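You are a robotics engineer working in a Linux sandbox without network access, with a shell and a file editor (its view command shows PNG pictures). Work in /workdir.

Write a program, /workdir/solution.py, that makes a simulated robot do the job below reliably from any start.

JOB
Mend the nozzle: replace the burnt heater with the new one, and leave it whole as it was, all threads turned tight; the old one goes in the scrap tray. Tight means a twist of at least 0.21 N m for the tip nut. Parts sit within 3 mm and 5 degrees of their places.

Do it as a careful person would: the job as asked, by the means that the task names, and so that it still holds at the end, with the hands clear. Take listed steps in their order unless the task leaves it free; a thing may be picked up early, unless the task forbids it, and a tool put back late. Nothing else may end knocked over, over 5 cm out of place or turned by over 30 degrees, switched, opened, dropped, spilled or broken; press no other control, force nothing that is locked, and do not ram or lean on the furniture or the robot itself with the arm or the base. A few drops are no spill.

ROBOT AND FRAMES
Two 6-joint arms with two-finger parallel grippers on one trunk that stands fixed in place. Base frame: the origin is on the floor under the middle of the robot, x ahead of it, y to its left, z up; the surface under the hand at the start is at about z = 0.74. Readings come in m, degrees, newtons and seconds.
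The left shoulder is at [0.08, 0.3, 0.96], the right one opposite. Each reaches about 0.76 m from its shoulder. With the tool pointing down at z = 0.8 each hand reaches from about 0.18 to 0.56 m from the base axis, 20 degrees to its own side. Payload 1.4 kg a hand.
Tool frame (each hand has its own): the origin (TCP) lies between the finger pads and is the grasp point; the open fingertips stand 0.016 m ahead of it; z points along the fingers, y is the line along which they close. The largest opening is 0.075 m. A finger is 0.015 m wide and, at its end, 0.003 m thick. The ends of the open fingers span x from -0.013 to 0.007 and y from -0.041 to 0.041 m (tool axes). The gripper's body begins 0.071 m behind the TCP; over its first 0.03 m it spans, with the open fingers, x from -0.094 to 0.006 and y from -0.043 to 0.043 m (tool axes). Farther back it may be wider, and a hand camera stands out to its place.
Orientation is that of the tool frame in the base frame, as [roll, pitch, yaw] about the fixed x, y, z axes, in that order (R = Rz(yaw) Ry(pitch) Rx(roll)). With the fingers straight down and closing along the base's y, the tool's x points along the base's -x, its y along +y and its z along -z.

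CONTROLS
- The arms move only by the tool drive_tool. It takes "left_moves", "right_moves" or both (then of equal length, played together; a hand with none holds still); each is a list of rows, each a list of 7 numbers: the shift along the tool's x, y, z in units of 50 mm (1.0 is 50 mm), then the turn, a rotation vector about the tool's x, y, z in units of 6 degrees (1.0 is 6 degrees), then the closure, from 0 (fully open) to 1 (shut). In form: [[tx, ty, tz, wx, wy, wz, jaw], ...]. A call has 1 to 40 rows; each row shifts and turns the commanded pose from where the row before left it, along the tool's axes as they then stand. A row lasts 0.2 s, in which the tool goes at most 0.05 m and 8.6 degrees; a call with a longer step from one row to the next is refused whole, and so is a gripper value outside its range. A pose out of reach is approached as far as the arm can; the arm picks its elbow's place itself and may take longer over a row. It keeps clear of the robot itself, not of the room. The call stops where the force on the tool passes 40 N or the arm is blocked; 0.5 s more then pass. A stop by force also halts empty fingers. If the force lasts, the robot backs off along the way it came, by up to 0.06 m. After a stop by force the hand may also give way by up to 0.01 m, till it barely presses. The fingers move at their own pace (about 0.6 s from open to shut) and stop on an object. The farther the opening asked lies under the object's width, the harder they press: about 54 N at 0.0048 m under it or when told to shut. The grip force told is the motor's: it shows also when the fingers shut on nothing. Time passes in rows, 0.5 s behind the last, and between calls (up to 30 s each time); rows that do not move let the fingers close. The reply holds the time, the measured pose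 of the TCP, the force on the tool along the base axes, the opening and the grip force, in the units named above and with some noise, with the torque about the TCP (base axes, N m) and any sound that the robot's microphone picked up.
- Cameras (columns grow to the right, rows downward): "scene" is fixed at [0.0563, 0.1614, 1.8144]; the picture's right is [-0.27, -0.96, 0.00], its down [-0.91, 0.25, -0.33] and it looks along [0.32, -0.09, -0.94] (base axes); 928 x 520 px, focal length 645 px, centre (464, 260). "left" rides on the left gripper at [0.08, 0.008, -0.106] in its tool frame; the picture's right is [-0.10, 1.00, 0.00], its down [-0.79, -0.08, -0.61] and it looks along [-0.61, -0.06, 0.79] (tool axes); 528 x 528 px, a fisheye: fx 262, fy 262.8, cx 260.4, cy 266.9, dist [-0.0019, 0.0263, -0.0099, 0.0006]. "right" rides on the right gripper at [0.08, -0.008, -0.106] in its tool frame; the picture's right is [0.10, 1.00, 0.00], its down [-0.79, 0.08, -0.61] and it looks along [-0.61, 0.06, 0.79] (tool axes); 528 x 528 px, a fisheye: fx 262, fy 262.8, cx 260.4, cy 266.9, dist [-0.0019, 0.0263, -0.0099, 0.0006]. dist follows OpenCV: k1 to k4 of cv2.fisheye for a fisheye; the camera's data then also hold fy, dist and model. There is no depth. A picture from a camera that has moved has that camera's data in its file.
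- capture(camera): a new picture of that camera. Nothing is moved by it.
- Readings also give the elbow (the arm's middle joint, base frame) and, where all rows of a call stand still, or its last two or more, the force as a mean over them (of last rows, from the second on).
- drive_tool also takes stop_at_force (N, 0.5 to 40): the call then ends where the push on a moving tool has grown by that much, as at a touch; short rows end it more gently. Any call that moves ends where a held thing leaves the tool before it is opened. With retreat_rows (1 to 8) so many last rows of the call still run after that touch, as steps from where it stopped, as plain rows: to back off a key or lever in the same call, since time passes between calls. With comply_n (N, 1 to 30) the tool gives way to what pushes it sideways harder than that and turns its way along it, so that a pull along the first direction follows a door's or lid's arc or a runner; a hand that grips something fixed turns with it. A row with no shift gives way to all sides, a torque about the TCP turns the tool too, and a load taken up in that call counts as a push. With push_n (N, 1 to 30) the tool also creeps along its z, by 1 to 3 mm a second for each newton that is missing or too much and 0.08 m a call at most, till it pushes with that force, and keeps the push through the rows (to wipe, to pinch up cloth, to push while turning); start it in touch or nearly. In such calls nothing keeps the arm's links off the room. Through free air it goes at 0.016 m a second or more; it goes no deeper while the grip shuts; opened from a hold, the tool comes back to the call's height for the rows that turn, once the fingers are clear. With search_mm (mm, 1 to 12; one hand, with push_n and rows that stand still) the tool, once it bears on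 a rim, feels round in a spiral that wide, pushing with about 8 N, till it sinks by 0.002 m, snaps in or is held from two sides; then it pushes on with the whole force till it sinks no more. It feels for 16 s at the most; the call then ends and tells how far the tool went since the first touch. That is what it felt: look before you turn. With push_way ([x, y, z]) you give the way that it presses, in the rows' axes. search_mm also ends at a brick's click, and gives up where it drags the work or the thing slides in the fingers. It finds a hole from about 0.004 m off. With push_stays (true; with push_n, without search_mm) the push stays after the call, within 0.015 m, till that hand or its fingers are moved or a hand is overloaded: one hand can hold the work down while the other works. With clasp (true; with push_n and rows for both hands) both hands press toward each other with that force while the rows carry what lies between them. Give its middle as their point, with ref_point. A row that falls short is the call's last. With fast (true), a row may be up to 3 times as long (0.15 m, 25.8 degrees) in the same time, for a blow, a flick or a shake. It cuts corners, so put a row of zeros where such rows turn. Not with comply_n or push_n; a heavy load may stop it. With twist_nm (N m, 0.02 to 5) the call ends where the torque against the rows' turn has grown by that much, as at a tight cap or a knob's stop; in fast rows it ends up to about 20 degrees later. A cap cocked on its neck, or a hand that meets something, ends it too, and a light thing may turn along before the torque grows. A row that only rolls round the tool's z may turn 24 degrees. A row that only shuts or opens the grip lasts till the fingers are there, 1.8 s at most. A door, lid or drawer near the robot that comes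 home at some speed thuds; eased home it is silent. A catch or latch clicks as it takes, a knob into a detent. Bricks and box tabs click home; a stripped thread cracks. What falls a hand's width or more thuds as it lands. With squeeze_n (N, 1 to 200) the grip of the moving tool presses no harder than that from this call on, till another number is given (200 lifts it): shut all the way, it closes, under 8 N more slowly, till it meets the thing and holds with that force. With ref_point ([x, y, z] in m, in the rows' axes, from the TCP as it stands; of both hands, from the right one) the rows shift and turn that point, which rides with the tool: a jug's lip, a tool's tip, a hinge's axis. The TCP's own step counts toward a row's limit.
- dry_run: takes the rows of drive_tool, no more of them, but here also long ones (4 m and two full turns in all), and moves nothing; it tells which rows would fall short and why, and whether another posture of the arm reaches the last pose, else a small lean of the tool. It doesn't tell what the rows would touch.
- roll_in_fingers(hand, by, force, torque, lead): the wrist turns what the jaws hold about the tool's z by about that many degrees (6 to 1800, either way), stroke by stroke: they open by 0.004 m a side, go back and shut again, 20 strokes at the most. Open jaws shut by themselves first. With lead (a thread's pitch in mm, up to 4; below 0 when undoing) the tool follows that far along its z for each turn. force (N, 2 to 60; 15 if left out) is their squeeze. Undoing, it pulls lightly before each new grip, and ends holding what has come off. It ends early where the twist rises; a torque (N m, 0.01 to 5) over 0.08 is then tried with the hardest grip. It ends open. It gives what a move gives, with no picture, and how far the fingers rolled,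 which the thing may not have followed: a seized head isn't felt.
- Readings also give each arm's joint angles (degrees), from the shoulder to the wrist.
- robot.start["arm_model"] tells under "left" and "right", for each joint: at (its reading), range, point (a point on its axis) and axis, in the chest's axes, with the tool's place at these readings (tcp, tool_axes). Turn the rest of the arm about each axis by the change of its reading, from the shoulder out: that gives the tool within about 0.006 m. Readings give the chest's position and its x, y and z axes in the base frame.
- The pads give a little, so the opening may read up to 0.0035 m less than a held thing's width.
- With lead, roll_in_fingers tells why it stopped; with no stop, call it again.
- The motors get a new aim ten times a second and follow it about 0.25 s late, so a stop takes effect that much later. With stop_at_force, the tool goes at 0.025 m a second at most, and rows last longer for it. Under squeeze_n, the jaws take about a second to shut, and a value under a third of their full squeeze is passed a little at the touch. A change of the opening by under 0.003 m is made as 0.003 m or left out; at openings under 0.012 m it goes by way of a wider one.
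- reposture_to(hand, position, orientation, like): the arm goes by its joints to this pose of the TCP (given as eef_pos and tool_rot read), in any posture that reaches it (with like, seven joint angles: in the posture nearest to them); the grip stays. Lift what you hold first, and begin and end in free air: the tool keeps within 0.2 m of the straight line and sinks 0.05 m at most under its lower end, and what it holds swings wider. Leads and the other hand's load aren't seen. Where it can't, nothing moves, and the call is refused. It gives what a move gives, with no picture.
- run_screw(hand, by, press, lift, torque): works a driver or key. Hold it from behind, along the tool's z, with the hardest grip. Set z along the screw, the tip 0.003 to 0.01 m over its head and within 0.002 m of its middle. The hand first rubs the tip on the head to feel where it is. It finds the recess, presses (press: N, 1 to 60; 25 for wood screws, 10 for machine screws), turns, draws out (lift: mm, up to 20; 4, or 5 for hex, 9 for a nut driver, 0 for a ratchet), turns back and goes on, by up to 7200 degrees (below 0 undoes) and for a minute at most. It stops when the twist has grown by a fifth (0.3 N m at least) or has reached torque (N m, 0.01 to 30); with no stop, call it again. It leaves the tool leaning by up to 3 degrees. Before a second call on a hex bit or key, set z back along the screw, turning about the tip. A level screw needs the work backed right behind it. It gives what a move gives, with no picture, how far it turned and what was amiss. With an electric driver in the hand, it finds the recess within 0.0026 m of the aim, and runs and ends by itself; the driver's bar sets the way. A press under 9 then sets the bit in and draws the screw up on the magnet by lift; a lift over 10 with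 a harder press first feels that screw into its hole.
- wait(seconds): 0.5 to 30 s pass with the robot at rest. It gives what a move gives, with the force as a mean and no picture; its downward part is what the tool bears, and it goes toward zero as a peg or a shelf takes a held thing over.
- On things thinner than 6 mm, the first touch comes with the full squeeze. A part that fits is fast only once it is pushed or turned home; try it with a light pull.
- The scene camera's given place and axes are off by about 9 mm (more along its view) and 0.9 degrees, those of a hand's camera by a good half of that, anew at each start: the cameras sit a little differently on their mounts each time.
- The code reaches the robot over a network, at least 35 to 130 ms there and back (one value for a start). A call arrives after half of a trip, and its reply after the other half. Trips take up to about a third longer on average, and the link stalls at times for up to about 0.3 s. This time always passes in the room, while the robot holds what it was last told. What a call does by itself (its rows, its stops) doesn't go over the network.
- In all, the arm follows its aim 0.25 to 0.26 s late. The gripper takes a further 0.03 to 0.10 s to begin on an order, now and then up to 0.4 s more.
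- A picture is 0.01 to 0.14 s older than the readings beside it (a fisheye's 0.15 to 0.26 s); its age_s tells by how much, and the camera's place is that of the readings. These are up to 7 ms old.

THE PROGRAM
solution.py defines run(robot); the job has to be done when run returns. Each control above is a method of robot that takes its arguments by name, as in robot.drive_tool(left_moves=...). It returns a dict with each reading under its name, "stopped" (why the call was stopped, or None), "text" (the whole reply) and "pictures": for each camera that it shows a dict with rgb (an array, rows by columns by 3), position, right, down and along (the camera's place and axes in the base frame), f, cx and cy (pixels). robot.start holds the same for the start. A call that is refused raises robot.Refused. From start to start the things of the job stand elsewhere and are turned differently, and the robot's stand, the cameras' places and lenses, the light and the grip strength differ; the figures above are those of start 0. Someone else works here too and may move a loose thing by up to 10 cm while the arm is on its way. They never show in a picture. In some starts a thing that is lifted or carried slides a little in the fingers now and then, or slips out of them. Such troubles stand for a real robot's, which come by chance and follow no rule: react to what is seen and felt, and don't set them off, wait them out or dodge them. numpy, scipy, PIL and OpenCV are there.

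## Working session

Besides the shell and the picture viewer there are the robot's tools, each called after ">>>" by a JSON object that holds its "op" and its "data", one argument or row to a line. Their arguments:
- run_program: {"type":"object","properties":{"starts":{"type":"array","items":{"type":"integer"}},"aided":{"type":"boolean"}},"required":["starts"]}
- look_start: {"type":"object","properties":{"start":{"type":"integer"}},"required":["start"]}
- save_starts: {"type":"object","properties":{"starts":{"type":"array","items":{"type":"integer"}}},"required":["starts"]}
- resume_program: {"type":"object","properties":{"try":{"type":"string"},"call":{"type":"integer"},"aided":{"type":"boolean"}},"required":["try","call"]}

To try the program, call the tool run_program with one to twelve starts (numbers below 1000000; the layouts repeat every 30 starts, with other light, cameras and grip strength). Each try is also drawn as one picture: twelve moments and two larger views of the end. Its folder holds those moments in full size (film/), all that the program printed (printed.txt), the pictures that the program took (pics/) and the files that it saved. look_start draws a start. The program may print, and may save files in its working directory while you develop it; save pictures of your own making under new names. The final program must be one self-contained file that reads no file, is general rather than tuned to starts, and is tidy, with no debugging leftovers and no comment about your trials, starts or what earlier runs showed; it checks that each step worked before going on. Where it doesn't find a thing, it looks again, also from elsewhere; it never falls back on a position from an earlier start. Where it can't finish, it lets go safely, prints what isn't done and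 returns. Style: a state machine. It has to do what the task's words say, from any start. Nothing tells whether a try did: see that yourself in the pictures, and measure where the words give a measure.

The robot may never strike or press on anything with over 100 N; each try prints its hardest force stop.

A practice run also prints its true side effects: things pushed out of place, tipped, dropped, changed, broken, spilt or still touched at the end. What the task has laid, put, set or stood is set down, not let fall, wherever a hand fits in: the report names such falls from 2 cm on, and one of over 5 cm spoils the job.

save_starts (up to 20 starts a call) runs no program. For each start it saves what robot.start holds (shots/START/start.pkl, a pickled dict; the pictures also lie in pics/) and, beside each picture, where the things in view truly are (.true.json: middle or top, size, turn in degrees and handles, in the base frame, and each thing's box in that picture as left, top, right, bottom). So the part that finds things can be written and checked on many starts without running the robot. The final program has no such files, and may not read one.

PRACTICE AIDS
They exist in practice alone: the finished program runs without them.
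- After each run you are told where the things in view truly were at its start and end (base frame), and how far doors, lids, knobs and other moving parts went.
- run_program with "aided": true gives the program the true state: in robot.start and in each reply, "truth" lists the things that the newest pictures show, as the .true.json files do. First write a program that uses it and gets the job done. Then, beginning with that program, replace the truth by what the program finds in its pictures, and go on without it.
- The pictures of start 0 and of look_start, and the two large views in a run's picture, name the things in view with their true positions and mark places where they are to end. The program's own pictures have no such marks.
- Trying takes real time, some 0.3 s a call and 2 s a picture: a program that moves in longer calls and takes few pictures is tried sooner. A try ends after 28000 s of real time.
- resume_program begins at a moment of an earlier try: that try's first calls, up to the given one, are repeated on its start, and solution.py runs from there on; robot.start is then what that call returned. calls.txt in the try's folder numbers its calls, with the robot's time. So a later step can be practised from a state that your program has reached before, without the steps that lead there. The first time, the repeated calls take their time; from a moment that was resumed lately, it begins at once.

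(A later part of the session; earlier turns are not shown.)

```bash
cd /workdir/dev; cat f_job.py
```

```text
# ---------------------------------------------------------------------------
# The job, as a state machine: each state returns the next one
# ---------------------------------------------------------------------------
ORDER = [NEW_HEATER, TUBE, RING, NUT, CAP]
TILTS = (20, 25, 30, 35)
UPRIGHT_TILTS = (*TILTS, 42)
RIGHTING_TILTS = (42, 35, 25, 15, 0, -15)
BACKWARD_TILTS = (0, -20, -30, -37)
SQUEEZE = 40
CLEAR_SIGHT = 0.38
OVER_POST = POST_TOP + 0.022
OVER_TABLE = 0.065
THREAD_PITCH = 1.5 * MM
THREAD_END = NUT.seat + 9.5 * MM
LAST_TURNS = THREAD_END - 3.5 * MM
NUT_TORQUE = 0.48
MOST_TROUBLES = 20
MOST_REPEATS = 5
MOST_STATES = 240


class Job:
    def __init__(self, robot):
        self.refused = robot.Refused
        self.arms = [Arm(robot, "left"), Arm(robot, "right")]
        self.room = Room()
        self.fixture = None
        self.tray = None
        self.stack = [OLD_HEATER, TUBE, RING, NUT, CAP]
        self.seated = True
        self.tight = False
        self.loose = {}
        self.seen_clearly = set()
        self.misses = []
        self.part = None

    def run(self, state):
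        troubles = Counter()
        for _ in range(MOST_STATES):
            try:
                state = state()
            except (Trouble, self.refused) as trouble:
                print(f"Trouble: {trouble}.")
                troubles[str(trouble)] += 1
                state = self.recover
            if state is None or troubles.total() > MOST_TROUBLES or max(troubles.values(), default=0) > MOST_REPEATS:
                break
        self.wind_up()

    def wind_up(self):
        """Set down what the hand still holds, take it out of the way, and say what isn't done."""
        arm = self.arm
        for step in (self.free_hand, self.park, self.put_down_anyhow):
            with contextlib.suppress(Trouble, self.refused):
                if arm.hold or step == self.free_hand:
                    step()
        with contextlib.suppress(Trouble, self.refused):
            self.stow(arm)
        undone = [f"the {part.name} isn't fitted" for part in ORDER if part not in self.stack]
        undone += [] if self.seated else [f"the {self.stack[-1].name} isn't on its seat"]
        undone += [] if self.tight else ["the tip nut isn't tightened"]
        undone += [] if self.scrapped else ["the burnt heater isn't in the scrap tray"]
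        print(f"Not done: {'; '.join(undone)}." if undone else "The nozzle is mended.")

    # -- What is known ------------------------------------------------------
    @property
    def post(self):
        return self.fixture[:3, 3]

    @property
    def worker(self):
        return self.arms[0]

    @property
    def scrapped(self):
        return OLD_HEATER in self.loose and self.in_tray(OLD_HEATER.middle(self.loose[OLD_HEATER]))

    def in_tray(self, point):
        return self.tray is not None and over(self.tray, 0.055, 0.04, point)

    def lay(self, part, score, where):
        self.loose[part] = where
        if score > CLEAR_SIGHT:
            self.seen_clearly.add(part)
        self.room.put(part, apply(where, part.hull))

    def forget(self, part):
        self.loose.pop(part, None)
        self.seen_clearly.discard(part)
        self.room.solids.pop(part, None)

    def give_up_sighting(self, part, reason):
        """The part isn't to be had where it was seen: it has to be looked for anew."""
        self.misses.append((part, part.middle(self.loose[part])))
        self.forget(part)
        raise Trouble(reason)

    def doubt(self, part, point):
        """What is taken off a sighting of the part at a point, for each time that it wasn't there."""
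        return 0.12 * sum(missed is part and length((place - point)[:2]) < 0.025 for missed, place in self.misses)

    def sightings(self, picture, part, around, radius, fallen):
        """Scores and poses of a loose part in a picture; a place where another part is counts for less."""
        others = [other.middle(where) for other, where in self.loose.items() if other is not part]
        return [(score - 0.2 * any(length((other - part.middle(where))[:2]) < 0.028 for other in others), where)
                for score, where in search_part(picture, part, around, radius, fallen, self.room)]

    def post_site(self, level):
        return Site(self.post + level * UP, OVER_POST - level, ("post",))

    def table_site(self, part, point):
        foot = self.room.floor_under(point)
        return Site(foot, OVER_TABLE, (part, "plate") if foot[2] > TABLE_Z + TRAY_FLOOR else (part,))

    def tray_sites(self, arm):
        """The tray's middle, and the place in it that is nearest to the arm."""
        nearest = np.clip(apply(inverse(self.tray), arm.base), [-0.025, -0.012, 0], [0.025, 0.012, 0])
        return [self.table_site(OLD_HEATER, apply(self.tray, spot)) for spot in (np.zeros(3), nearest)]

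    # -- Looking ------------------------------------------------------------
    def look(self):
        """Take a picture, and learn from it how the part sits in the hand and where the hand is."""
        arm, hold = self.arm, self.arm.hold
        picture = arm.photo()
        if hold:
            where, hold.shown = find_in_hand(picture, hold.part, arm.load, arm.pose)
            if hold.shown > 0.55 and not hold.askew:
                hold.inhand = inverse(arm.pose) @ where
            hull = hold.part.hull
            margin = 0.012 * unit(hull - hull.mean(0)) * (hold.shown < 0.55 or hold.askew)
            picture = picture.covered([apply(inverse(arm.mount) @ hold.inhand, hull + margin)])
        nozzle = STACK if CAP in self.stack else BARE_TIP
        for reaches in ((5, 3, 2, 2), (20, 12, 8, 5, 3, 2, 2)):
            seen, marks = fit_hand(picture, arm.pose, arm.mount, self.fixture, nozzle, reaches)
            picture.sighted = marks >= 150
            if picture.sighted:
                arm.calibration.learn(arm.q, arm.play, seen, 0.45 if hold else 0.9)
                picture.pose = arm.pose @ arm.mount
                break
        self.room.see(picture)
        return picture

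    def vantages(self, target):
        """Take the hand to places from which its camera sees the table round a target."""
        arm = self.arm
        radial, distance = arm.heading_to(target), length((target - arm.base)[:2])
        for back, swivel, tilt in ((0.06, 0, 22), (0.02, 50, 22), (0.02, -45, 22), (0.13, 0, 22), (0.2, 0, 0)):
            point = arm.base + np.clip(distance - back, 0.3, 0.48) * direction(radial)
            tool = hand_at([*point[:2], TABLE_Z + 0.21], radial + swivel, tilt)
            if self.room.reaches(arm, tool) and self.room.clearances(tool, hand_balls(arm.gap)).min() > 0.02:
                self.room.travel(arm, tool)
                yield

    def register(self, target):
        """Find the fixture with an arm that hasn't seen it yet; the first sight of it fixes its place."""
        arm = self.arm
        for _ in self.vantages(target):
            picture = arm.photo()
            guess, score = find_plate(picture)
            if score < 0.2:
                continue
            seen, marks = fit_hand(picture, arm.pose, arm.mount, guess, STACK, (16, 10, 6, 4, 3, 2, 2))
            if marks < 90:
                continue
            if self.fixture is None:
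                self.fixture = nudged(seen, difference(arm.pose, seen) * [1, 1, 0, 0, 0, 1]) @ inverse(seen) @ guess
            if guess[:3, 0] @ self.fixture[:3, 0] < 0:
                guess = guess @ pose(rotation=turn([0, 0, 180]))
            arm.calibration.learn(arm.q, arm.play, self.fixture @ inverse(guess) @ seen)
            return True
        return False

    def stow(self, arm):
        side = math.copysign(1, arm.base[1])
        self.room.travel(arm, hand_at([0.33, side * 0.42, TABLE_Z + 0.215], side * 24, 10))

    def use(self, arm):
        """Hand the space over the table to one arm; at its first turn it takes its bearings from the fixture."""
        if arm is not self.arm:
            self.stow(self.arm)
            self.arm = arm
        if self.fixture is None or arm.calibration.sightings:
            return
        if not self.register(self.post):
            raise Trouble(f"the {arm.side} camera doesn't find the fixture")
        for _ in self.vantages(self.post):
            self.look()

    def sweep(self):
        """Pictures from near the hand, then from all over the table, each with the point that it is aimed at."""
        places = [(self.arm, self.arm.pose[:3, 3])]
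        for arm in self.arms:
            places += [(arm, np.array([0.45, math.copysign(y, arm.base[1]), TABLE_Z])) for y in (0.1, 0.35, 0.0)]
        for arm, target in places:
            self.use(arm)
            for _ in self.vantages(target):
                yield self.look(), target

    def spot(self, picture, part, around, radius, fallen=False, least=0.28):
        """Whether the picture shows a loose part near a point; if so its place is noted.

        Between two poses that match about as well, the one that it was last seen in is kept.
        """
        last_axis = self.loose[part][:3, 2] if part in self.loose else np.zeros(3)
        fits = [fit for fit in self.sightings(picture, part, around, radius, fallen) if fit[0] > least]
        if fits:
            self.lay(part, *max(fits, key=lambda fit: fit[0] + 0.06 * (fit[1][:3, 2] @ last_axis > 0.9)))
        return bool(fits)

    def spot_tray(self, picture):
        tray, score = find_tray(picture)
        if score > 0.35:
            self.tray = tray
            self.room.put_tray(tray)
        return score > 0.35

    def on_post(self, part, lowest, highest, least=0.3):
        """Look at the post: the part's pose on it between two levels, or None."""
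        score, where = find_on_post(self.look(), part, self.post, lowest, highest)
        return where if score > least else None

    def nut_place(self, level, corners, slack=4 * MM):
        """The nut's level and the heading of its corners, corrected by a look if it shows."""
        where = self.on_post(NUT, max(level - slack, NUT.seat - 2 * MM), level + slack)
        return (level, corners) if where is None else (where[2, 3] - TABLE_Z, bearing(where[:3, 0]))

    # -- Handling -----------------------------------------------------------
    def grip(self, hold, squeeze=SQUEEZE):
        """Shut the jaws; whether they stop at the width of a planned hold."""
        self.arm.relax()
        self.arm.set_gap(0.0, squeeze_n=squeeze)
        return hold.widths[0] - 4 * MM < self.arm.gap < hold.widths[1] + 3 * MM

    def lower(self, foot, heading, step):
        """Lower the held part toward foot until it meets something; how far above foot it then is."""
        arm = self.arm
        aim = height = arm.level + TABLE_Z - foot[2]
        while aim > -0.014 and height - aim < 6 * MM:
            aim -= step
            arm.move(arm.hold.tool(foot + aim * UP, heading), step=step)
            height = arm.level + TABLE_Z - foot[2]
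        return height

    def let_go(self, rise):
        arm = self.arm
        arm.relax()
        hold, arm.hold = arm.hold, None
        arm.set_gap(hold.opening)
        arm.move(raised(arm.pose, rise))

    def set_down(self, site, heading):
        """Set the held part down at a site, and see how it rests there."""
        arm, hold = self.arm, self.arm.hold
        arm.move(hold.tool(site.foot + 0.01 * UP, heading), step=0.008)
        height = self.lower(site.foot, heading, 3 * MM)
        if abs(height) > 0.012:
            self.room.shunned.append(site.foot)
            raise Trouble(f"the {hold.part.name} came to rest {height / MM:.0f} mm off the surface")
        self.let_go(site.rise)
        picture = self.look()
        if hold.lean or hold.askew or not self.spot(picture, hold.part, site.foot, 0.025):
            if not self.spot(picture, hold.part, site.foot, 0.075, fallen=True):
                raise Trouble(f"the {hold.part.name} doesn't show where it was set down")

    def free_hand(self):
        """Lift the hand straight up, open unless it holds a loose part; whether it was at the post."""
        arm = self.arm
        if arm.hold and arm.hold.part in self.stack:
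            arm.hold = None
        arm.relax()
        if not arm.hold and arm.jaw == 1:
            arm.set_gap(open_gap(max(arm.gap, 0.03)))
        at_post = self.fixture is not None and length((arm.pose[:3, 3] - self.post)[:2]) < 0.04
        below = arm.pose[2, 3] - TABLE_Z - arm.level if arm.hold else 0.01
        q = self.room.lifted(arm, arm.q, arm.pose, below + (OVER_POST if at_post else OVER_TABLE))
        arm.move(arm.calibration.forward(q, arm.play), step=0.01)
        return at_post

    def put_down_anyhow(self):
        """Lay the held part on the nearest bare spot, with the hand at its usual tilt."""
        arm, hold = self.arm, self.arm.hold
        hold.lean = hold.tilt - TILTS[0]
        spots = sorted(self.room.free_spots(), key=lambda spot: length(spot - arm.pose[:3, 3]))
        plan = self.room.first_fit(arm, hold, [self.table_site(hold.part, spot) for spot in spots[:200]])
        site, heading = plan or (self.table_site(hold.part, hold.part.middle(arm.load)), arm.heading)
        self.room.travel(arm, hold.tool(site.foot + site.rise * UP, heading))
        self.lower(site.foot, heading, 3 * MM)
        self.let_go(site.rise)

    def stroke_range(self):
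        """The hold, and the headings between which the hand can turn the nut."""
        arm, body = self.worker, hand_balls(open_gap(NUT.width))
        radial = arm.heading_to(self.post)
        for span, tilt, offset in itertools.product((120, 60), (15, 20, 25), (0, -10, 10, -20, 20, -30, 30)):
            hold = Hold.planned(NUT, tilt)
            headings = radial + offset + np.linspace(-span / 2, span / 2, 5)
            tools = [hold.tool(self.post + z * UP, heading) for heading in headings for z in (NUT.seat, OVER_POST)]
            if (all(self.room.clearances(tool, body, ("post",)).min() > 0.015 for tool in tools)
                    and all(self.room.reaches(arm, tool, room=3) for tool in tools)):
                return hold, headings[0], headings[-1]
        raise Trouble("the hand has no room to turn the nut")

    def swing(self, hold, level, heading, **options):
        """Turn the hand about the post to a heading."""
        arm = self.arm
        start = heading + wrapped(arm.heading - heading)
        count = max(1, math.ceil(abs(heading - start) / (20 if options.get("fast") else 7.5)))
        goals = [hold.tool(self.post + level * UP, h) for h in np.linspace(start, heading, count + 1)[1:]]
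        return arm.move(*goals, swing=25, **options)

    def reach_nut(self, hold, heading):
        """Bring the open jaws down round the nut; its level and the heading of its corners."""
        arm = self.arm
        if length((arm.pose[:3, 3] - self.post)[:2]) > 0.012 or arm.pose[2, 3] > TABLE_Z + POST_TOP:
            arm.set_gap(open_gap(NUT.width))
< truncated lines 317-429 >
    def survey(self):
        """Find the fixture, and from round it the leaflet, the tray and the new heater."""
        for arm in self.arms:
            arm.move(raised(arm.pose, max(0.0, TABLE_Z + 0.215 - arm.pose[2, 3])))
        self.stow(self.arms[1])
        for arm in self.arms:
            if self.fixture is None:
                self.use(arm)
                self.register(np.array([0.44, math.copysign(0.18, arm.base[1]), TABLE_Z]))
        if self.fixture is None:
            print("The nozzle is nowhere to be seen.")
            return None
        self.room.put_fixture(self.fixture)
        self.arms.sort(key=lambda arm: length(self.post - arm.base))
        self.use(self.worker)
        pictures = []
        for _ in self.vantages(self.post):
            pictures.append(self.look())
            leaflet, score = find_leaflet(pictures)
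            if score > 0.3:
                self.room.put("leaflet", apply(leaflet, LEAFLET))
            self.spot_tray(pictures[-1])
        self.room.put_stand(find_stand(pictures))
        for picture in pictures:
            if self.spot(picture, NEW_HEATER, self.post, 0.35, least=0.35):
                break
        return self.choose

    def choose(self):
        if "post" not in self.room.solids:
            return self.survey
        if self.tray is None:
            return self.seek_tray
        missing = [part for part in ORDER + [OLD_HEATER] if part not in self.stack and part not in self.loose]
        if missing:
            self.part = missing[0]
            return self.seek
        if OLD_HEATER in self.stack or not self.seated:
            self.part = self.stack[-1]
            return self.unscrew if self.part is NUT else self.take_off
        if self.stack[-1:] == [NUT] and not self.tight:
            self.part = NUT
            return self.tighten
        if self.scrapped and self.stack == ORDER:
            return self.inspect
        self.part = ORDER[len(self.stack)] if self.scrapped else OLD_HEATER
        return self.pick_up

    def seek_tray(self):
        if any(self.spot_tray(picture) for picture, _ in self.sweep()):
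            return self.choose
        print("The scrap tray is nowhere to be seen.")
        return None

    def seek(self):
        """Look for a loose part until it shows clearly; failing that, go by the best sight of it."""
        part, best = self.part, 0.26
        for picture, target in self.sweep():
            self.spot_tray(picture)
            for score, where in self.sightings(picture, part, target, 0.3, True):
                score -= self.doubt(part, part.middle(where))
                if score > best and self.room.has_place_for(part, where) and self.is_of_use(part, where):
                    best = score
                    self.lay(part, score, where)
            if best > CLEAR_SIGHT:
                break
        if part in self.loose:
            return self.choose
        if self.misses:
            self.misses.clear()
            return self.seek
        print(f"The {part.name} is nowhere to be seen within reach.")
        return None

    def take_off(self):
        """Grip the topmost part, to draw it off the post."""
        part, arm = self.part, self.worker
        self.use(arm)
        site = self.post_site(part.seat)
        holds = [Hold.planned(part, tilt) for tilt in TILTS]
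        if part is OLD_HEATER:
            holds.sort(key=lambda hold: self.room.first_fit(arm, hold, self.tray_sites(arm)) is None)
        hold = next((hold for hold in holds if self.room.first_fit(arm, hold, [site])), None)
        if hold is None:
            raise Trouble(f"the hand has no room to take off the {part.name}")
        _, heading = self.room.first_fit(arm, hold, [site])
        arm.set_gap(open_gap(part.width))
        highest = part.seat + 2 * MM if self.seated else POST_TOP
        above = max(OVER_POST + 0.01 - part.grip, highest + 0.005)
        self.room.travel(arm, hold.tool(self.post + above * UP, heading))
        where = self.on_post(part, part.seat - 2 * MM, highest)
        where = pose(site.foot if where is None or self.seated else where[:3, 3])
        arm.move(hold.tool(where[:3, 3] + 0.004 * UP, heading))
        self.look()
        arm.settle(hold.tool(where[:3, 3], heading))
        if not self.grip(hold):
            self.misses.append((part, self.post))
            self.lose_top()
        arm.hold = Hold(part, where, arm.pose)
        return self.draw_off

    def draw_off(self):
        """Lift the held part straight up until it is clear of the post."""
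        arm, part = self.arm, self.arm.hold.part
        self.seated = False
        arm.move(arm.hold.tool(self.post + OVER_POST * UP, arm.heading), step=0.008)
        if arm.level < POST_TOP + 5 * MM:
            raise Trouble(f"the {part.name} doesn't come off")
        self.stack.pop()
        self.seated = True
        self.look()
        return self.deliver

    def unscrew(self):
        """Turn the nut back stroke by stroke, until it comes up at a light pull."""
        arm = self.worker
        self.use(arm)
        hold, low, high = self.stroke_range()
        level, corners = self.reach_nut(hold, (low + high) / 2)
        self.tight = False
        for stroke in range(round(3600 / (high - low))):
            level, heading = self.grip_nut(hold, level, low + (corners - low + 8) % 60 - 8, 50, stroke % 4 == 0)
            if self.comes_up(hold, level):
                return self.draw_off
            level += THREAD_PITCH * (high - heading) / 360
            self.swing(hold, level, high, **({"twist_nm": 0.3} if level > LAST_TURNS else {}))
            if self.comes_up(hold, level):
                return self.draw_off
            corners = arm.heading
            arm.set_gap(open_gap(NUT.width))
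        raise Trouble("the tip nut doesn't come off its thread")

    def pick_up(self):
        """Take a loose part, looking at it twice on the way down; where it is hidden, a clear earlier sight will do."""
        part = self.part
        arm, tilt, heading, askew = self.plan_pick(part)
        if arm is not self.arm:
            self.use(arm)
            return self.pick_up
        arm.set_gap(FULL_GAP if askew else open_gap(part.width))
        fallen = not stands(self.loose[part])
        tool = grasp(part, self.loose[part], heading, tilt, askew)
        self.room.travel(arm, raised(tool, OVER_TABLE))
        for rise in (0.032, 0.0):
            picture, middle = self.look(), part.middle(self.loose[part])
            hidden = self.doubt(part, middle) or self.room.hides(part, middle, picture.pose[:3, 3], part.radius)
            trusted = hidden and part in self.seen_clearly
            if not (self.spot(picture, part, middle, 0.025, fallen, least=0.22)
                    or self.spot(picture, part, middle, 0.125, fallen, CLEAR_SIGHT if trusted else 0.28) or trusted):
                self.give_up_sighting(part, f"the {part.name} isn't where it was")
            before, tool = tool, grasp(part, self.loose[part], heading, tilt, askew)
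            if length(difference(tool, before) * np.repeat([1 / 0.012, 1 / 35], 3)) > 1:
                arm.move(raised(before, OVER_TABLE))
                return self.choose
            arm.move(raised(tool, rise), step=0.012)
        arm.settle(tool)
        if not self.grip((AskewHold if askew else Hold)(part, self.loose[part], tool)):
            self.give_up_sighting(part, f"the jaws shut to {arm.gap / MM:.0f} mm, not on the {part.name}")
        square = not askew or abs(arm.gap + 1 * MM - part.width) < 2 * MM
        arm.hold = (Hold if square else AskewHold)(part, self.loose[part], arm.pose)
        self.forget(part)
        self.misses.clear()
        arm.move(raised(arm.pose, OVER_TABLE))
        self.look()
        return self.deliver

    def deliver(self):
        arm, hold = self.arm, self.arm.hold
        if hold.askew or not 5 < hold.tilt < 39:
            return self.park
        if hold.part is OLD_HEATER:
            return self.scrap
        if arm is self.worker and OLD_HEATER not in self.stack:
            return self.put_on
        return self.park

    def park(self):
        """Stand the held part on bare table, as nearly upright as the hand can."""
        arm = self.arm
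        for _ in range(6):
            site, heading = self.plan_parking()
            self.room.travel(arm, arm.hold.tool(site.foot + site.rise * UP, heading))
            tilt = arm.hold.tilt
            self.look()
            if self.room.is_bare(site.foot) and abs(arm.hold.tilt - tilt) < 6:
                self.set_down(site, heading)
                return self.choose
        raise Trouble(f"no place for the {arm.hold.part.name} stays bare")

    def scrap(self):
        """Stand the burnt heater in the tray."""
        arm = self.arm
        plan = self.room.first_fit(arm, arm.hold, self.tray_sites(arm))
        if plan is None:
            return self.park
        site, heading = plan
        self.room.travel(arm, arm.hold.tool(site.foot + site.rise * UP, heading))
        tray, tilt = self.tray, arm.hold.tilt
        if not self.spot_tray(self.look()):
            self.tray = None
            raise Trouble("the scrap tray isn't where it was")
        if length((self.tray - tray)[:3, 3]) > 8 * MM or abs(arm.hold.tilt - tilt) > 6:
            return self.deliver
        self.set_down(site, heading)
        return self.choose

    def put_on(self):
        """Thread the held part onto the post and lower it to its seat, feeling round where it catches."""
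        arm, hold = self.arm, self.arm.hold
        part = hold.part
        plan = self.room.first_fit(arm, hold, [self.post_site(part.seat)])
        if plan is None:
            return self.park
        heading, tilt = plan[1], hold.tilt
        self.room.travel(arm, hold.tool(self.post + OVER_POST * UP, heading))
        self.look()
        if abs(hold.tilt - tilt) > 6:
            return self.deliver
        arm.move(hold.tool(self.post + (POST_TOP + 0.01) * UP, heading))
        arm.settle(hold.tool(self.post + (POST_TOP + 0.008) * UP, heading), 2.0)
        if not self.look().sighted or hold.shown < 0.55:
            raise Trouble(f"the post or the {part.name} in the hand doesn't show clearly")
        rest = {NUT: THREAD_END, CAP: CAP.seat + 4 * MM}.get(part, part.seat)
        level, arm.heard = part.entry + 4 * MM, ""
        for aside, way in [(0, 0)] * 2 + [(2 * MM, way) for way in (0, 180, 60, 240, 120, 300)]:
            axis = self.post + aside * direction(heading + way)
            arm.move(hold.tool(axis + level * UP, heading), step=0.006)
            arm.settle(hold.tool(axis + level * UP, heading))
            height = self.lower(axis + rest * UP, heading, 4 * MM)
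            if height < 2.5 * MM:
                return {NUT: self.start_nut, CAP: self.press_cap}.get(part, self.leave_on)
            level = rest + height + 5 * MM
        raise Trouble(f"the {part.name} stops {height / MM:.0f} mm above its seat")

    def leave_on(self):
        """Let go of the part on the post, and see that it is on its seat."""
        arm, part = self.arm, self.arm.hold.part
        self.stack.append(part)
        self.seated = False
        self.let_go(TABLE_Z + OVER_POST + 0.01 - arm.pose[2, 3])
        where = self.on_post(part, part.seat - 3 * MM, part.seat + 0.012)
        if where is not None and where[2, 3] > TABLE_Z + part.seat + 2.5 * MM:
            raise Trouble(f"the {part.name} sits {(where[2, 3] - TABLE_Z - part.seat) / MM:.0f} mm above its seat")
        self.seated = True
        return self.choose

    def start_nut(self):
        """Give the nut its first turn, pressing lightly."""
        arm = self.arm
        _, low, _ = self.stroke_range()
        self.stack.append(NUT)
        self.swing(arm.hold, arm.level - 3 * MM, low, twist_nm=0.25)
        self.let_go(0.0)
        return self.tighten

    def tighten(self):
        """Run the nut down stroke by stroke; where the twist rises, turn on in small steps until it is tight."""
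        arm = self.worker
        self.use(arm)
        hold, low, high = self.stroke_range()
        level, corners = self.reach_nut(hold, (low + high) / 2)
        for stroke in range(round(3600 / (high - low))):
            level, heading = self.grip_nut(hold, level, high - (high - corners + 8) % 60 + 8, SQUEEZE, stroke % 4 == 0)
            if stroke == 8 and level > THREAD_END - 1.5 * MM:
                break
            level = max(NUT.seat, level - THREAD_PITCH * (heading - low) / 360)
            free = level > NUT.seat + 0.8 * MM and self.swing(hold, level - 2 * MM, low, twist_nm=0.2)
            fast = not free and self.torque_up(hold, level - 1 * MM, low + wrapped(arm.heading - low), low)
            arm.relax()
            corners = arm.heading
            arm.set_gap(open_gap(NUT.width))
            if fast:
                arm.move(raised(arm.pose, POST_TOP + 0.015 - level))
                self.tight = self.nut_place(level, corners)[0] < NUT.seat + 2 * MM
                if self.tight:
                    return self.choose
                break
        self.seated = False
        raise Trouble("the tip nut doesn't run down to its seat")

    def press_cap(self):
        """Push the cap down the tip until it snaps home."""
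        arm, hold = self.arm, self.arm.hold
        heading = arm.heading
        for depth in range(4, 57, 4):
            if "snap" in arm.heard or "click" in arm.heard:
                return self.leave_on
            arm.move(hold.tool(self.post + (CAP.seat - depth * MM) * UP, heading))
        if arm.level > CAP.seat + 2 * MM:
            raise Trouble("the tip cap doesn't snap home")
        return self.leave_on

    def inspect(self):
        """A last look at the tray, in case the burnt heater has been moved."""
        self.use(self.worker)
        for _ in self.vantages(self.tray[:3, 3]):
            picture = self.look()
            if self.spot_tray(picture) and self.spot(picture, OLD_HEATER, self.tray[:3, 3], 0.15, least=CLEAR_SIGHT):
                break
        return None if self.scrapped else self.choose

    def recover(self):
        """Free the hand; a part that it still holds is set down, to be taken afresh."""
        at_post = self.free_hand()
        if self.arm.hold:
            return self.park
        lost = self.part and self.part not in self.stack and self.part not in self.loose
        return self.review if lost and at_post else self.choose

    def review(self):
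        """See whether the part that got away has stayed on the post."""
        part, arm = self.part, self.arm
        self.room.travel(arm, hand_at(self.post + (OVER_POST + 0.025) * UP, arm.heading, 20))
        if self.on_post(part, part.seat - 2 * MM, POST_TOP, 0.34 + self.doubt(part, self.post)) is not None:
            self.stack.append(part)
            self.seated = False
        return self.choose


def run(robot):
    job = Job(robot)
    job.run(job.survey)
```

```bash
cd /workdir/dev; sed -n 315,432p f_job.py
```

```text
        if length((arm.pose[:3, 3] - self.post)[:2]) > 0.012 or arm.pose[2, 3] > TABLE_Z + POST_TOP:
            arm.set_gap(open_gap(NUT.width))
            self.room.travel(arm, hold.tool(self.post + (POST_TOP + 0.015) * UP, heading))
        level, corners = self.nut_place(THREAD_END if self.scrapped else NUT.seat, arm.heading, 0.012)
        arm.move(hold.tool(self.post + level * UP, arm.heading))
        return level, corners

    def grip_nut(self, hold, level, heading, squeeze, look):
        """Swing the open jaws to a pair of flats and shut them; the level and heading at which they hold."""
        self.swing(hold, level, heading, fast=True)
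        if look:
            level, corners = self.nut_place(level, heading)
            heading += wrapped(corners - heading, 60)
            self.arm.settle(hold.tool(self.post + level * UP, heading), 1.4)
        if not self.grip(hold, squeeze):
            self.lose_top()
        return level, heading

    def lose_top(self):
        part, self.seated = self.stack.pop(), True
        raise Trouble(f"the jaws shut to {self.arm.gap / MM:.0f} mm, not on the {part.name}")

    def comes_up(self, hold, level):
        """Near the thread's end, pull lightly at the gripped nut; if it is free, the hand holds it from then on."""
        arm, before = self.arm, self.arm.pose
        if level < LAST_TURNS:
            return False
        arm.move(hold.tool(self.post + (level + 0.014) * UP, arm.heading))
        if arm.pose[2, 3] > before[2, 3] + 4 * MM:
            arm.hold = Hold(NUT, pose(self.post + level * UP), before)
        else:
            arm.relax()
        return arm.hold is not None

    def torque_up(self, hold, level, heading, last):
        """Turn the gripped nut on in small steps, up to a heading; whether it takes the full torque."""
        arm = self.arm
        while heading > last:
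            heading -= 3
            self.swing(hold, level, heading)
            prised = arm.gap > NUT.width + 1 * MM
            if arm.torque[2] > (0.3 if prised else NUT_TORQUE) and arm.lag[5] < -2.0:
                return True
        return False

    def grasps(self, part, where, tilts, askew=False, brushed=()):
        """The arms, tilts and headings with which a loose part can be taken."""
        site = self.table_site(part, part.middle(where))._replace(brushed=brushed)
        gap = FULL_GAP if askew else open_gap(part.width)
        for tilt, arm in itertools.product(tilts, self.arms):
            heading = self.room.heading_for(arm, gap, site, partial(grasp, part, where, tilt=tilt, askew=askew))
            if heading is not None:
                yield arm, tilt, heading, askew

    def best_grasps(self, part, where):
        """Square grasps; failing those, askew or backward ones; at last those that brush other loose parts."""
        kinds = [(UPRIGHT_TILTS if stands(where) else RIGHTING_TILTS, False)]
        kinds += [(UPRIGHT_TILTS, True)] * bool(lies(where)) + [(BACKWARD_TILTS, lies(where))]
        for brushed, (tilts, askew) in itertools.product(((), tuple(self.loose)), kinds):
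            if plans := list(self.grasps(part, where, tilts, askew, brushed)):
                return plans
        return []

    def is_of_use(self, part, where):
        """Whether a part that rests like this is where it belongs, or can be taken."""
        return part is OLD_HEATER and self.in_tray(part.middle(where)) or self.best_grasps(part, where)

    def plan_pick(self, part):
        """The best of the grasps for a loose part: first those that also serve its next place."""
        where = self.loose[part]

        def rank(plan):
            arm, tilt, heading, askew = plan
            goals = self.tray_sites(arm) if part is OLD_HEATER else [self.post_site(part.seat)] * (arm is self.worker)
            direct = stands(where) and tilt in TILTS and self.room.first_fit(arm, Hold.planned(part, tilt), goals)
            easy = self.room.reaches(arm, raised(grasp(part, where, heading, tilt, askew), OVER_TABLE), room=4)
            return not direct, arm is not self.worker, not easy

        plans = self.best_grasps(part, where)
        if not plans:
            self.give_up_sighting(part, f"no hand can get at the {part.name}")
        return min(plans, key=rank)

    def plan_parking(self):
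        """A bare site for the held part, from which it can be taken again, and the heading there.

        A part that leans too far to stand is laid across the arm's direction, where the wrist can lean either way.
        """
        arm, hold = self.arm, self.arm.hold
        shared = hold.part is OLD_HEATER or arm is not self.worker
        ideal = np.array([0.36, 0, TABLE_Z]) if shared else self.post + [-0.06, math.copysign(0.14, arm.base[1]), 0]
        others = np.array([part.middle(where) for part, where in self.loose.items()]).reshape(-1, 1, 3)

        def cost(spot):
            """Its distance from the ideal, and more if the way from the post to it leads over another part."""
            gaps = np.linalg.norm((np.linspace(self.post, spot, 12) - others)[..., :2], axis=-1)
            return length(spot - ideal) + 0.08 * (not shared and (gaps < 0.045).any())

        def serves(site, heading):
            if hold.askew:
                return any(self.grasps(hold.part, hold.tool(site.foot, heading) @ hold.inhand, RIGHTING_TILTS))
            takers = self.arms if shared else [arm]
            return all(self.room.first_fit(taker, Hold.planned(hold.part, 25), [site]) for taker in takers)

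        spots = sorted(self.room.free_spots(), key=cost)
        for limits in ((-35, 55), (-25, 48), (-15, 42), (0, 35)):
            hold.lean = hold.tilt - np.clip(hold.tilt, *limits)
            for spot in spots[:20] + spots[20:160:4]:
                site = self.table_site(hold.part, spot)._replace(across=abs(hold.lean) > hold.part.tipping_angle)
                plan = self.room.first_fit(arm, hold, [site])
                if plan and serves(*plan):
                    return plan
        raise Trouble(f"there is no bare place for the {hold.part.name}")

    # -- States -------------------------------------------------------------
    def survey(self):
        """Find the fixture, and from round it the leaflet, the tray and the new heater."""
        for arm in self.arms:
```

```bash
cd /workdir/dev; cat d_arm.py; cat x_t.py; cat mk.sh
```

```text
# ---------------------------------------------------------------------------
# One arm: friction-compensated moves of the real hand
# ---------------------------------------------------------------------------
FULL_GAP = 0.075
ROW_UNITS = np.repeat([0.05, 6.0], 3)  # rows are taken to a hundredth of these


class Trouble(Exception):
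    """A step didn't work; the text says what was seen or felt."""


def hand_at(point, heading, tilt):
    """The tool pose that has the middle of the pads at a point."""
    axes = hand_axes(heading, tilt)
    return pose(np.asarray(point) - axes @ GRIP_POINT, axes)


def balls(points, radius=0.0):
    return np.c_[points, np.full(len(points), radius)]


def hand_balls(gap):
    """Centres and radii of balls that outline the hand, in the tool's frame."""
    finger = []
    for z in np.linspace(15, -58, 8):
        back, thickness = (np.interp(z, [-58, -36, -13, 15], sizes) for sizes in ([-94, -48, -29, -6], [26, 17, 8, 3]))
        finger += [[x, y, z] for x in np.linspace(back, 8, 2 + int(-back // 20)) for y in (0, thickness)]
    palm = [[x, y, -60] for x in range(-90, 11, 20) for y in range(-50, 51, 20)]
    return np.vstack([balls(on_finger(np.array(finger) * MM, side, gap)) for side in (1, -1)]
                     + [balls(np.array(palm) * MM, 2 * MM),
                        balls(np.array([[-44, 0, z] for z in range(-115, -260, -35)]) * MM, 50 * MM),
                        balls(np.array([[x, 0, -120] for x in (15, 35, 55)]) * MM, 15 * MM),
                        balls(np.array([[85, 0, -112]]) * MM, 30 * MM)])


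def open_gap(width):
    return min(FULL_GAP, width + 0.024)


def grasp(part, where, heading, tilt, askew=False):
    """The tool pose that takes a part as it rests, at about a heading.

    A lying part is taken along its axis with the wrist leaning to its top, or else askew at its middle.
    """
    axis, middle, upward = where[:3, 2], part.middle(where), part.grip - part.height / 2
    if not lies(where):
        flats = wrapped(bearing(where[:3, 0]) - heading, 60) if part.corners == 6 else 0.0
        return hand_at(middle + upward * UP, heading + flats, tilt)
    point = middle + max(0.0, 14 * MM - part.width / 2) * UP
    if askew:
        return hand_at(point, heading, tilt)
    heading += wrapped(bearing(axis) - heading, 180)
    if part.reversible and axis @ (UP - 0.2 * direction(heading)) < 0:
        axis = -axis
    point += min(upward, part.height / 4) * axis * (axis[2] > -0.2)
    return hand_at(point, heading, tilt if axis @ direction(heading) < 0 else -tilt)


class Hold:
    """A part that is square between the jaws.

    inhand is its pose in the tool's frame, widths the least and most gap that it can make,
    lean the angle by which the hand stays short of setting it upright, shown the share of it that was last seen.
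    """

    askew = False

    def __init__(self, part, where, tool):
        inhand = inverse(tool) @ where
        axis = unit(inhand[:3, 2] * [1, 0, 1])
        axis = -axis if part.reversible and axis[2] > 0 else axis
        axes = np.array([np.cross([0, 1, 0], axis), [0, 1, 0], axis]).T
        self.inhand = pose(part.middle(inhand) * [1, 0, 1] - axis * part.height / 2, axes)
        self.widths = (part.width, 2 * part.radius)
        self.part, self.lean, self.shown = part, 0.0, 0.0

    @classmethod
    def planned(cls, part, tilt):
        return cls(part, pose(), hand_at(part.grip * UP, 0, tilt))

    @property
    def tilt(self):
        """The hand's tilt at which the part is upright."""
        return math.degrees(math.atan2(-self.inhand[0, 2], -self.inhand[2, 2]))

    @property
    def opening(self):
        return open_gap(self.widths[1] if self.askew else self.widths[0])

    def tool(self, foot, heading):
        """The tool pose that has the part's middle over foot, and its lowest point at that level."""
        axes = hand_axes(heading, self.tilt - self.lean)
        corners = apply(self.inhand, self.part.hull) @ axes.T
        return pose(foot - np.r_[corners[:, :2].mean(0), corners[:, 2].min()], axes)

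    def balls(self):
        radius, height = self.part.radius / MM, self.part.height / MM
        return balls(apply(self.inhand, lathe(*[(radius, z) for z in np.linspace(0, height, 4)], corners=12)))


class AskewHold(Hold):
    """A lying part that is gripped any way round; it can only be laid down again as it was taken."""

    askew = True
    tilt = 0.0

    def __init__(self, part, where, tool):
        super().__init__(part, where, tool)
        self.inhand = inverse(tool) @ where
        self.widths = (min(part.width, part.height), math.hypot(2 * part.radius, part.height))
        self.tilt = math.degrees(math.atan2(-tool[2, 0], -tool[2, 2]))


class Arm:
    FRICTION = np.array([0.23, 0.68, 0.42, 0.42, 0.48, 0.28])

    def __init__(self, robot, side):
        self.robot, self.side = robot, side
        self.chain = Chain(robot.start, side)
        self.calibration = Calibration(self.chain)
        self.base = self.chain.points[0]
        self.q = self.chain.rest.copy()
        self.play = 0.0
        self.heard = ""
        self.hold = None
        self.note(robot.start)
        self.command = self.read.copy()
        self.adrift = False
        self.jaw = 0.0
        picture = Picture(robot.start["pictures"][side])
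        self.table_colour = picture.table_colour
        self.mount = fit_mount(picture, inverse(self.read) @ picture.pose, self.gap)

    def note(self, reply):
        """Take in the readings of a reply, and see that the held part is still there."""
        side = self.side
        rotation = Rotation.from_euler("xyz", reply[side + "_tool_rot"], degrees=True).as_matrix()
        self.read = pose(reply[side + "_eef_pos"], rotation)
        before = self.q
        self.q = self.chain.solve(self.read, np.array(reply[side + "_joint angles"])[JOINTS])[0]
        self.play = float(np.clip(self.play + (self.q[0] - before[0]) / abs(Calibration.PLAY), -1, 1))
        self.gap = reply[side + "_finger_gap"]
        self.torque = np.array(reply[side + "_torque"], float)
        self.heard += "".join(line for line in reply["text"].splitlines() if line.startswith("heard"))
        if reply.get("stopped"):
            self.command, self.adrift = self.read, True
        if self.hold and (self.gap < 0.76 * self.hold.widths[0] or "left the tool" in reply["text"]):
            name, self.hold = self.hold.part.name, None
            raise Trouble(f"the {name} has left the fingers")

    @property
    def pose(self):
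        return self.calibration.forward(self.q, self.play)

    @property
    def heading(self):
        return heading_of(self.pose)

    @property
    def load(self):
        """The held part's pose in the room."""
        return self.pose @ self.hold.inhand

    @property
    def level(self):
        """How high the held part's lowest point is above the table."""
        return apply(self.load, self.hold.part.hull)[:, 2].min() - TABLE_Z

    @property
    def lag(self):
        return self.chain.solve(self.command, self.q)[0] - self.q

    def heading_to(self, point):
        return bearing(point - self.base)

    def joints_for(self, goal, near=None, room=2.0):
        """Joint readings that put the real hand at the goal, or None if it is out of reach."""
        q, reached = self.calibration.solve(goal, self.q if near is None else near, self.play)
        return q if reached and self.chain.room(q) >= room else None

    def link_balls(self, q):
        """Balls that outline the forearm and the wrist's motor, in the tool's frame."""
        tool, axes, points = self.chain.frames(q)
        centres = np.vstack([np.linspace(points[2], points[3], 6)[2:], points[4] + 0.028 * axes[4]])
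        return balls(apply(inverse(tool), centres), 0.045)

    def send(self, commands, rest=0, **options):
        """Play commanded tool poses, one row each (more where a step is long); False if a guard ends it."""
        rows, aims = [], [self.command]
        scale = 3 if options.get("fast") else 1
        for goal in commands:
            step = difference(goal, aims[-1])
            count = math.ceil(max(length(step[:3]) / 0.045, length(step[3:]) / 8.2, 1e-6) / scale)
            for left in range(count, 0, -1):
                step = difference(goal, aims[-1]).reshape(2, 3) @ aims[-1][:3, :3] / left
                row = np.round(step.ravel() / ROW_UNITS, 2)
                rows.append([*row, self.jaw])
                aims.append(aims[-1] @ nudged(np.eye(4), row * ROW_UNITS))
        rows = np.array(rows + [[0.0] * 6 + [self.jaw]] * rest).tolist()
        for first in range(0, len(rows), 40):
            reply = self.robot.drive_tool(**{self.side + "_moves": rows[first:first + 40]}, **options)
            self.command = aims[min(first + 40, len(aims) - 1)]
            self.note(reply)
            if reply["stopped"] and "twist_nm" not in options:
                raise Trouble(f"the {self.side} hand was stopped: {reply['stopped']}")
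            if reply["stopped"]:
                return False
        return True

    def line(self, goals, step, swing):
        """Joint readings along straight lines of the real hand through the goals."""
        here, path = self.pose, [self.q]
        for goal in goals:
            way = difference(goal, here)
            count = max(1, math.ceil(length(way[:3]) / step), math.ceil(length(way[3:]) / swing))
            for k in range(1, count + 1):
                path.append(self.joints_for(nudged(here, way * k / count), path[-1], room=0.0))
                if path[-1] is None:
                    raise Trouble(f"the {self.side} hand can't reach {goal[:3, 3].round(3)}")
            here = goal
        return path[1:]

    def follow(self, path, rest=1, **options):
        """Follow joint readings, each joint led by what its friction takes."""
        commands, before = [], self.q
        for q in path:
            lead = self.FRICTION * np.clip((q - before) / 0.12, -1, 1)
            commands.append(self.chain.forward(self.chain.within_limits(q + lead)))
            before = q
        return self.send(commands, rest, **options)

    def move(self, *goals, step=0.02, swing=7.5, **options):
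        return self.follow(self.line(goals, step, swing), **options)

    def settle(self, goal, within=1.1):
        """Close in on a pose to about so many mm; a joint that sticks is pushed harder each time."""
        for allowed in within * np.linspace(1, 2.5, 12):
            q = self.joints_for(goal, room=0.0)
            if q is None or length(difference(goal, self.pose) * [1000, 1000, 800, 0.7, 0.7, 0.7]) < allowed:
                break
            way, lag = np.sign(q - self.q), self.lag
            lead = way * np.clip(way * lag, self.FRICTION, self.FRICTION + 0.6)
            idle = np.clip(lag, -self.FRICTION, self.FRICTION) / 2
            aim = q + np.where(np.abs(q - self.q) > 0.04, lead, idle)
            self.send([self.chain.forward(self.chain.within_limits(aim))], 1)

    def relax(self):
        """Take back whatever the hand presses with."""
        self.send([self.read])

    def set_gap(self, gap, **options):
        self.jaw = float(np.clip(1 - gap / FULL_GAP, 0, 1))
        self.send([], 1, **options)

    def realign(self):
        """In free air, give the arm its aim afresh: after a stop that aim is only roughly known."""
        angles = Rotation.from_matrix(self.command[:3, :3]).as_euler("xyz", degrees=True)
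        self.adrift = False
        with contextlib.suppress(self.robot.Refused):
            self.note(self.robot.reposture_to(hand=self.side, position=self.command[:3, 3].tolist(),
                                              orientation=angles.tolist(), like=np.insert(self.q, 2, 0).tolist()))

    def photo(self):
        self.note(self.robot.wait(seconds=0.5))
        picture = Picture(self.robot.capture(camera=self.side)["pictures"][self.side], self.table_colour)
        picture.pose = self.pose @ self.mount
        picture.covers = placed_solids(inverse(self.mount), hand_solids(self.gap))
        return picture


def FIRST(job, name):
    if FRONT: job.room.solids.pop('pedestal', None); job.room.put_stand(FRONT); job.room.shunned = []
    job.seen_clearly = set()
    return getattr(job, name)
RESUME, FRONT = ('034_start5', 409), 0.144
STOP_AT = lambda job, name: name == 'pick_up' and job.part is RING
cd /workdir/dev; cat a_geom.py b_vision.py c_things.py c_parts.py d_arm.py e_room.py f_job.py "$@" > ../solution.py; python3 -m py_compile ../solution.py && date
```

```bash
cd /workdir/dev; cat e_room.py; sed -n 105,176p a_geom.py
```

```text
# ---------------------------------------------------------------------------
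# The room: what is in the way, and ways round it
# ---------------------------------------------------------------------------
# A place for a part: its foot, how far above that the hand arrives, what it is to touch there, what it may brush,
# and whether it should head across the arm's direction rather than along it.
Site = namedtuple("Site", "foot rise touched brushed across", defaults=[(), False])
LOW_THINGS = TABLE_Z + 0.055


class Room:
    def __init__(self):
        self.solids = {}
        self.floors = {}
        self.shunned = []
        self.bare = np.zeros(FLOOR.shape[:2], np.uint8)
        self.put_stand(STAND_FRONTS[-1])

    def put(self, name, points):
        self.solids[name] = np.unique(ConvexHull(points).equations.round(6), axis=0)

    def put_stand(self, front):
        self.put("stand", STAND + [front + 3 * MM, 0, 0])

    def put_fixture(self, where):
        self.floors["plate"] = (where, 0.045, 0.075, PLATE_TOP)
        for name, points in FIXTURE_HULLS.items():
            self.put(name, apply(where, points))

    def put_tray(self, where):
        self.floors["tray"] = (where, 0.061, 0.046, TRAY_FLOOR)
        for name, points in TRAY_WALLS.items():
            self.put(name, apply(where, points))

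    def floor_under(self, points):
        """The points, set down on the table, the plate or the tray's floor."""
        heights = sum(over(where, x, y, points) * height for where, x, y, height in self.floors.values())
        return points * [1, 1, 0] + np.multiply.outer(TABLE_Z + heights, UP)

    def hides(self, part, point, eye, radius=3 * MM):
        """Whether something else is at a point, or between it and the eye."""
        line = balls(np.linspace(point, eye, 40), radius)
        return self.clearances(pose(), line, (part, "plate", *TRAY_WALLS))[:-1].min() < 0

    def props_near(self, part, point):
        """Whether there is something that a part near a point could lean on."""
        return self.clearances(pose(point), balls([5 * MM * UP]), (part, "stand", "leaflet"))[:-1].min() < 0.045

    def has_place_for(self, part, where):
        """Whether a part could rest in a pose: on the table, and not within the fixture's block or the leaflet."""
        point = part.middle(where)
        others = [name for name in self.solids if name not in ("block", "leaflet")]
        on_table = self.props_near(part, point) or self.bare[np.linalg.norm(FLOOR - point, axis=2) < 0.065].sum() > 100
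        return on_table and self.clearances(where, balls(part.hull), others)[:-1].min() > -5 * MM

    def see(self, picture):
        shown, bare = bare_table(picture)
        shown &= np.linalg.norm(FLOOR - picture.pose[:3, 3], axis=2) < 0.45
        self.bare[shown] = cv2.medianBlur(np.uint8(bare | ~shown), 5)[shown]

    def clearances(self, tool, body, touched=()):
        """Distances from balls that ride on the tool to each solid and, last, to the level of low things."""
        centres, radii = apply(tool, body[:, :3]), body[:, 3]
        return np.array([((centres @ planes[:, :3].T + planes[:, 3]).max(1) - radii).min()
                         for name, planes in self.solids.items() if name not in touched]
                        + [(centres[:, 2] - radii).min() - LOW_THINGS])

    def is_bare(self, spot):
        return self.bare[np.linalg.norm(FLOOR - spot, axis=2) < 0.028].all()

    def free_spots(self):
        """Points of the table with no other thing near them."""
        space = cv2.distanceTransform(self.bare, cv2.DIST_L2, 3) * CELL
        spots = FLOOR[::4, ::4][space[::4, ::4] > 0.035]
        return [spot for spot in spots if all(length(spot - place) > 0.05 for place in self.shunned)
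                and self.clearances(pose(spot + 0.005 * UP), np.zeros((1, 4)))[:-1].min() > 0.058]

    def reaches(self, arm, tool, room=2.0):
        """Whether the arm can put its hand at a pose with its links clear of everything."""
        q = arm.joints_for(tool, room=room)
        return q is not None and self.clearances(tool, arm.link_balls(q)).min() > 0.01

    def heading_for(self, arm, gap, site, tool_at):
        """The heading for which tool_at gives the best pose to take or leave a part at a site, or None."""
        body, radial, ranked = hand_balls(gap), arm.heading_to(site.foot), []

        def clearance(tool, spared):
            return min(self.clearances(raised(tool, z), body, spared)[:-1].min() for z in np.linspace(0, site.rise, 4))

        for offset in range(-100, 101, 10):
            tool = tool_at(radial + offset)
            offset = wrapped(heading_of(tool) - radial)
            lowest = (apply(tool, body[:, :3])[:, 2] - 1.5 * body[:, 3]).min() - TABLE_Z
            if lowest > -8 * MM and (clear := clearance(tool, site.touched + site.brushed)) > 6 * MM:
                clear = clearance(tool, site.touched) if site.brushed else clear
                ranked.append((abs(abs(offset) - 90 * site.across) * 0.15 * MM - min(clear, 22 * MM), radial + offset))
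        for _, heading in sorted(ranked):
            if all(self.reaches(arm, raised(tool_at(heading), rise)) for rise in (site.rise, 0)):
                return heading
        return None

    def first_fit(self, arm, hold, sites):
        """The first of some sites that the arm can serve with a hold, and its heading there."""
        for site in sites:
            heading = self.heading_for(arm, hold.opening, site, partial(hold.tool, site.foot))
            if heading is not None:
                return site, heading
        return None

    @staticmethod
    def lifted(arm, q, tool, level):
        """Joint readings with the hand raised to a level, and drawn in as far as that needs."""
        if tool[2, 3] >= TABLE_Z + level:
            return q
        inward = -direction(arm.heading_to(tool[:3, 3]))
        for pull in np.arange(0, 0.16, 0.025):
            found = arm.joints_for(shifted(tool, pull * inward + (TABLE_Z + level - tool[2, 3]) * UP), q)
            if found is not None:
                return found
        return q

    def travel(self, arm, goal):
        """Take the hand and its load to a pose in free air, by the lowest way that is clear."""
        end = arm.joints_for(goal, room=0.5)
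        if end is None:
            raise Trouble(f"the {arm.side} hand can't reach {goal[:3, 3].round(3)}")
        hand = np.vstack([hand_balls(arm.gap)] + ([arm.hold.balls()] if arm.hold else []))

        def clearances_at(q):
            return self.clearances(arm.calibration.forward(q, 0), np.vstack([hand, arm.link_balls(q)]))

        needed = np.minimum(np.minimum(clearances_at(arm.q), clearances_at(end)) - 3 * MM, 0.018)
        levels = (0.0, 0.13, 0.17, 0.21, 0.245)
        ups = [self.lifted(arm, arm.q, arm.pose, level) for level in levels]
        downs = [self.lifted(arm, end, goal, level) for level in levels]
        best = (-math.inf, None)
        for up, down in sorted(itertools.product(range(len(levels)), repeat=2), key=sum):
            path = []
            for first, last in itertools.pairwise([arm.q, ups[up], downs[down], end]):
                path += list(np.linspace(first, last, math.ceil(np.abs(last - first).max() / 3.0) + 1)[1:])
            spare = min(((clearances_at(q) - needed).min() for q in path), default=0)
            best = max(best, (spare, path), key=lambda item: item[0])
            if spare >= 0:
                break
        if best[0] < -0.012:
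            raise Trouble(f"the {arm.side} hand has no clear way to {goal[:3, 3].round(3)}")
        arm.follow(best[1])
        if arm.adrift or np.abs(arm.lag).max() > 1.5:
            arm.realign()


# Kinematics, with the errors that lie between the readings and the real hand
# ---------------------------------------------------------------------------
JOINTS = [0, 1, 3, 4, 5, 6]


class Chain:
    """The arm as its readings describe it."""

    def __init__(self, start, side):
        model = start["arm_model"][side]
        chest = np.array(start["chest position"], float)
        chest = np.round(chest, 3)
        self.rest = np.array(model["at"], float)[JOINTS]
        self.limits = np.array(model["range"], float)[JOINTS]
        self.points = np.array(model["point"], float)[JOINTS] + chest
        self.axes = unit(np.array(model["axis"], float)[JOINTS])
        axes = Rotation.from_matrix(np.array(model["tool_axes"]).T).as_matrix()
        self.tool = pose(np.array(model["tcp"]) + chest, axes)

    def frames(self, q):
        """Tool pose, and each joint's axis and a point on it."""
        rotation, shift = np.eye(3), np.zeros(3)
        axes, points = np.empty((6, 3)), np.empty((6, 3))
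        for j in range(6):
            axes[j] = rotation @ self.axes[j]
            points[j] = rotation @ self.points[j] + shift
            rotation = rotation @ turn(self.axes[j] * (q[j] - self.rest[j]))
            shift = points[j] - rotation @ self.points[j]
        return pose(shift, rotation) @ self.tool, axes, points

    def forward(self, q):
        return self.frames(q)[0]

    def jacobian(self, q):
        """Step of the tool (m, degrees) for a degree of each joint."""
        tool, axes, points = self.frames(q)
        return tool, np.vstack([np.radians(np.cross(axes, tool[:3, 3] - points).T), axes.T])

    def solve(self, goal, q=None):
        """Joint angles for a tool pose, and whether they reach it."""
        q = self.rest.copy() if q is None else np.array(q, float)
        weight = np.array([200.0] * 3 + [1.0] * 3)
        for _ in range(40):
            tool, jac = self.jacobian(q)
            error = difference(goal, tool) * weight
            if np.abs(error).max() < 2e-3:
                return q, True
            jac = jac * weight[:, None]
            step = np.linalg.solve(jac.T @ jac + 1e-4 * np.eye(6), jac.T @ error)
            q = q + step * min(1.0, 20.0 / np.abs(step).max())
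            q[2] = max(q[2], 18.0)
        return q, False

    def within_limits(self, q):
        return np.clip(q, self.limits[:, 0] + 0.3, self.limits[:, 1] - 0.3)

    def room(self, q):
        """Degrees left to the nearest joint limit or to a stretched elbow."""
        return min((q - self.limits[:, 0]).min(), (self.limits[:, 1] - q).min(), (q[2] - 30.0) / 3)

    def weight_torques(self, q):
        tool, axes, points = self.frames(q)
        centres = np.array([(points[1] + points[2]) / 2, (points[2] + points[3]) / 2,
                            (points[3] + points[4]) / 2, points[5], apply(tool, [-0.035, 0, -0.09])])
        weights = -9.81 * np.array([1.4, 1.0, 0.45, 0.4, 0.7])
        torques = np.zeros(6)
        for j in range(1, 5):
            lever = weights[j - 1:] @ (centres[j - 1:] - points[j])
            torques[j] = axes[j, 0] * lever[1] - axes[j, 1] * lever[0]
        return torques
```

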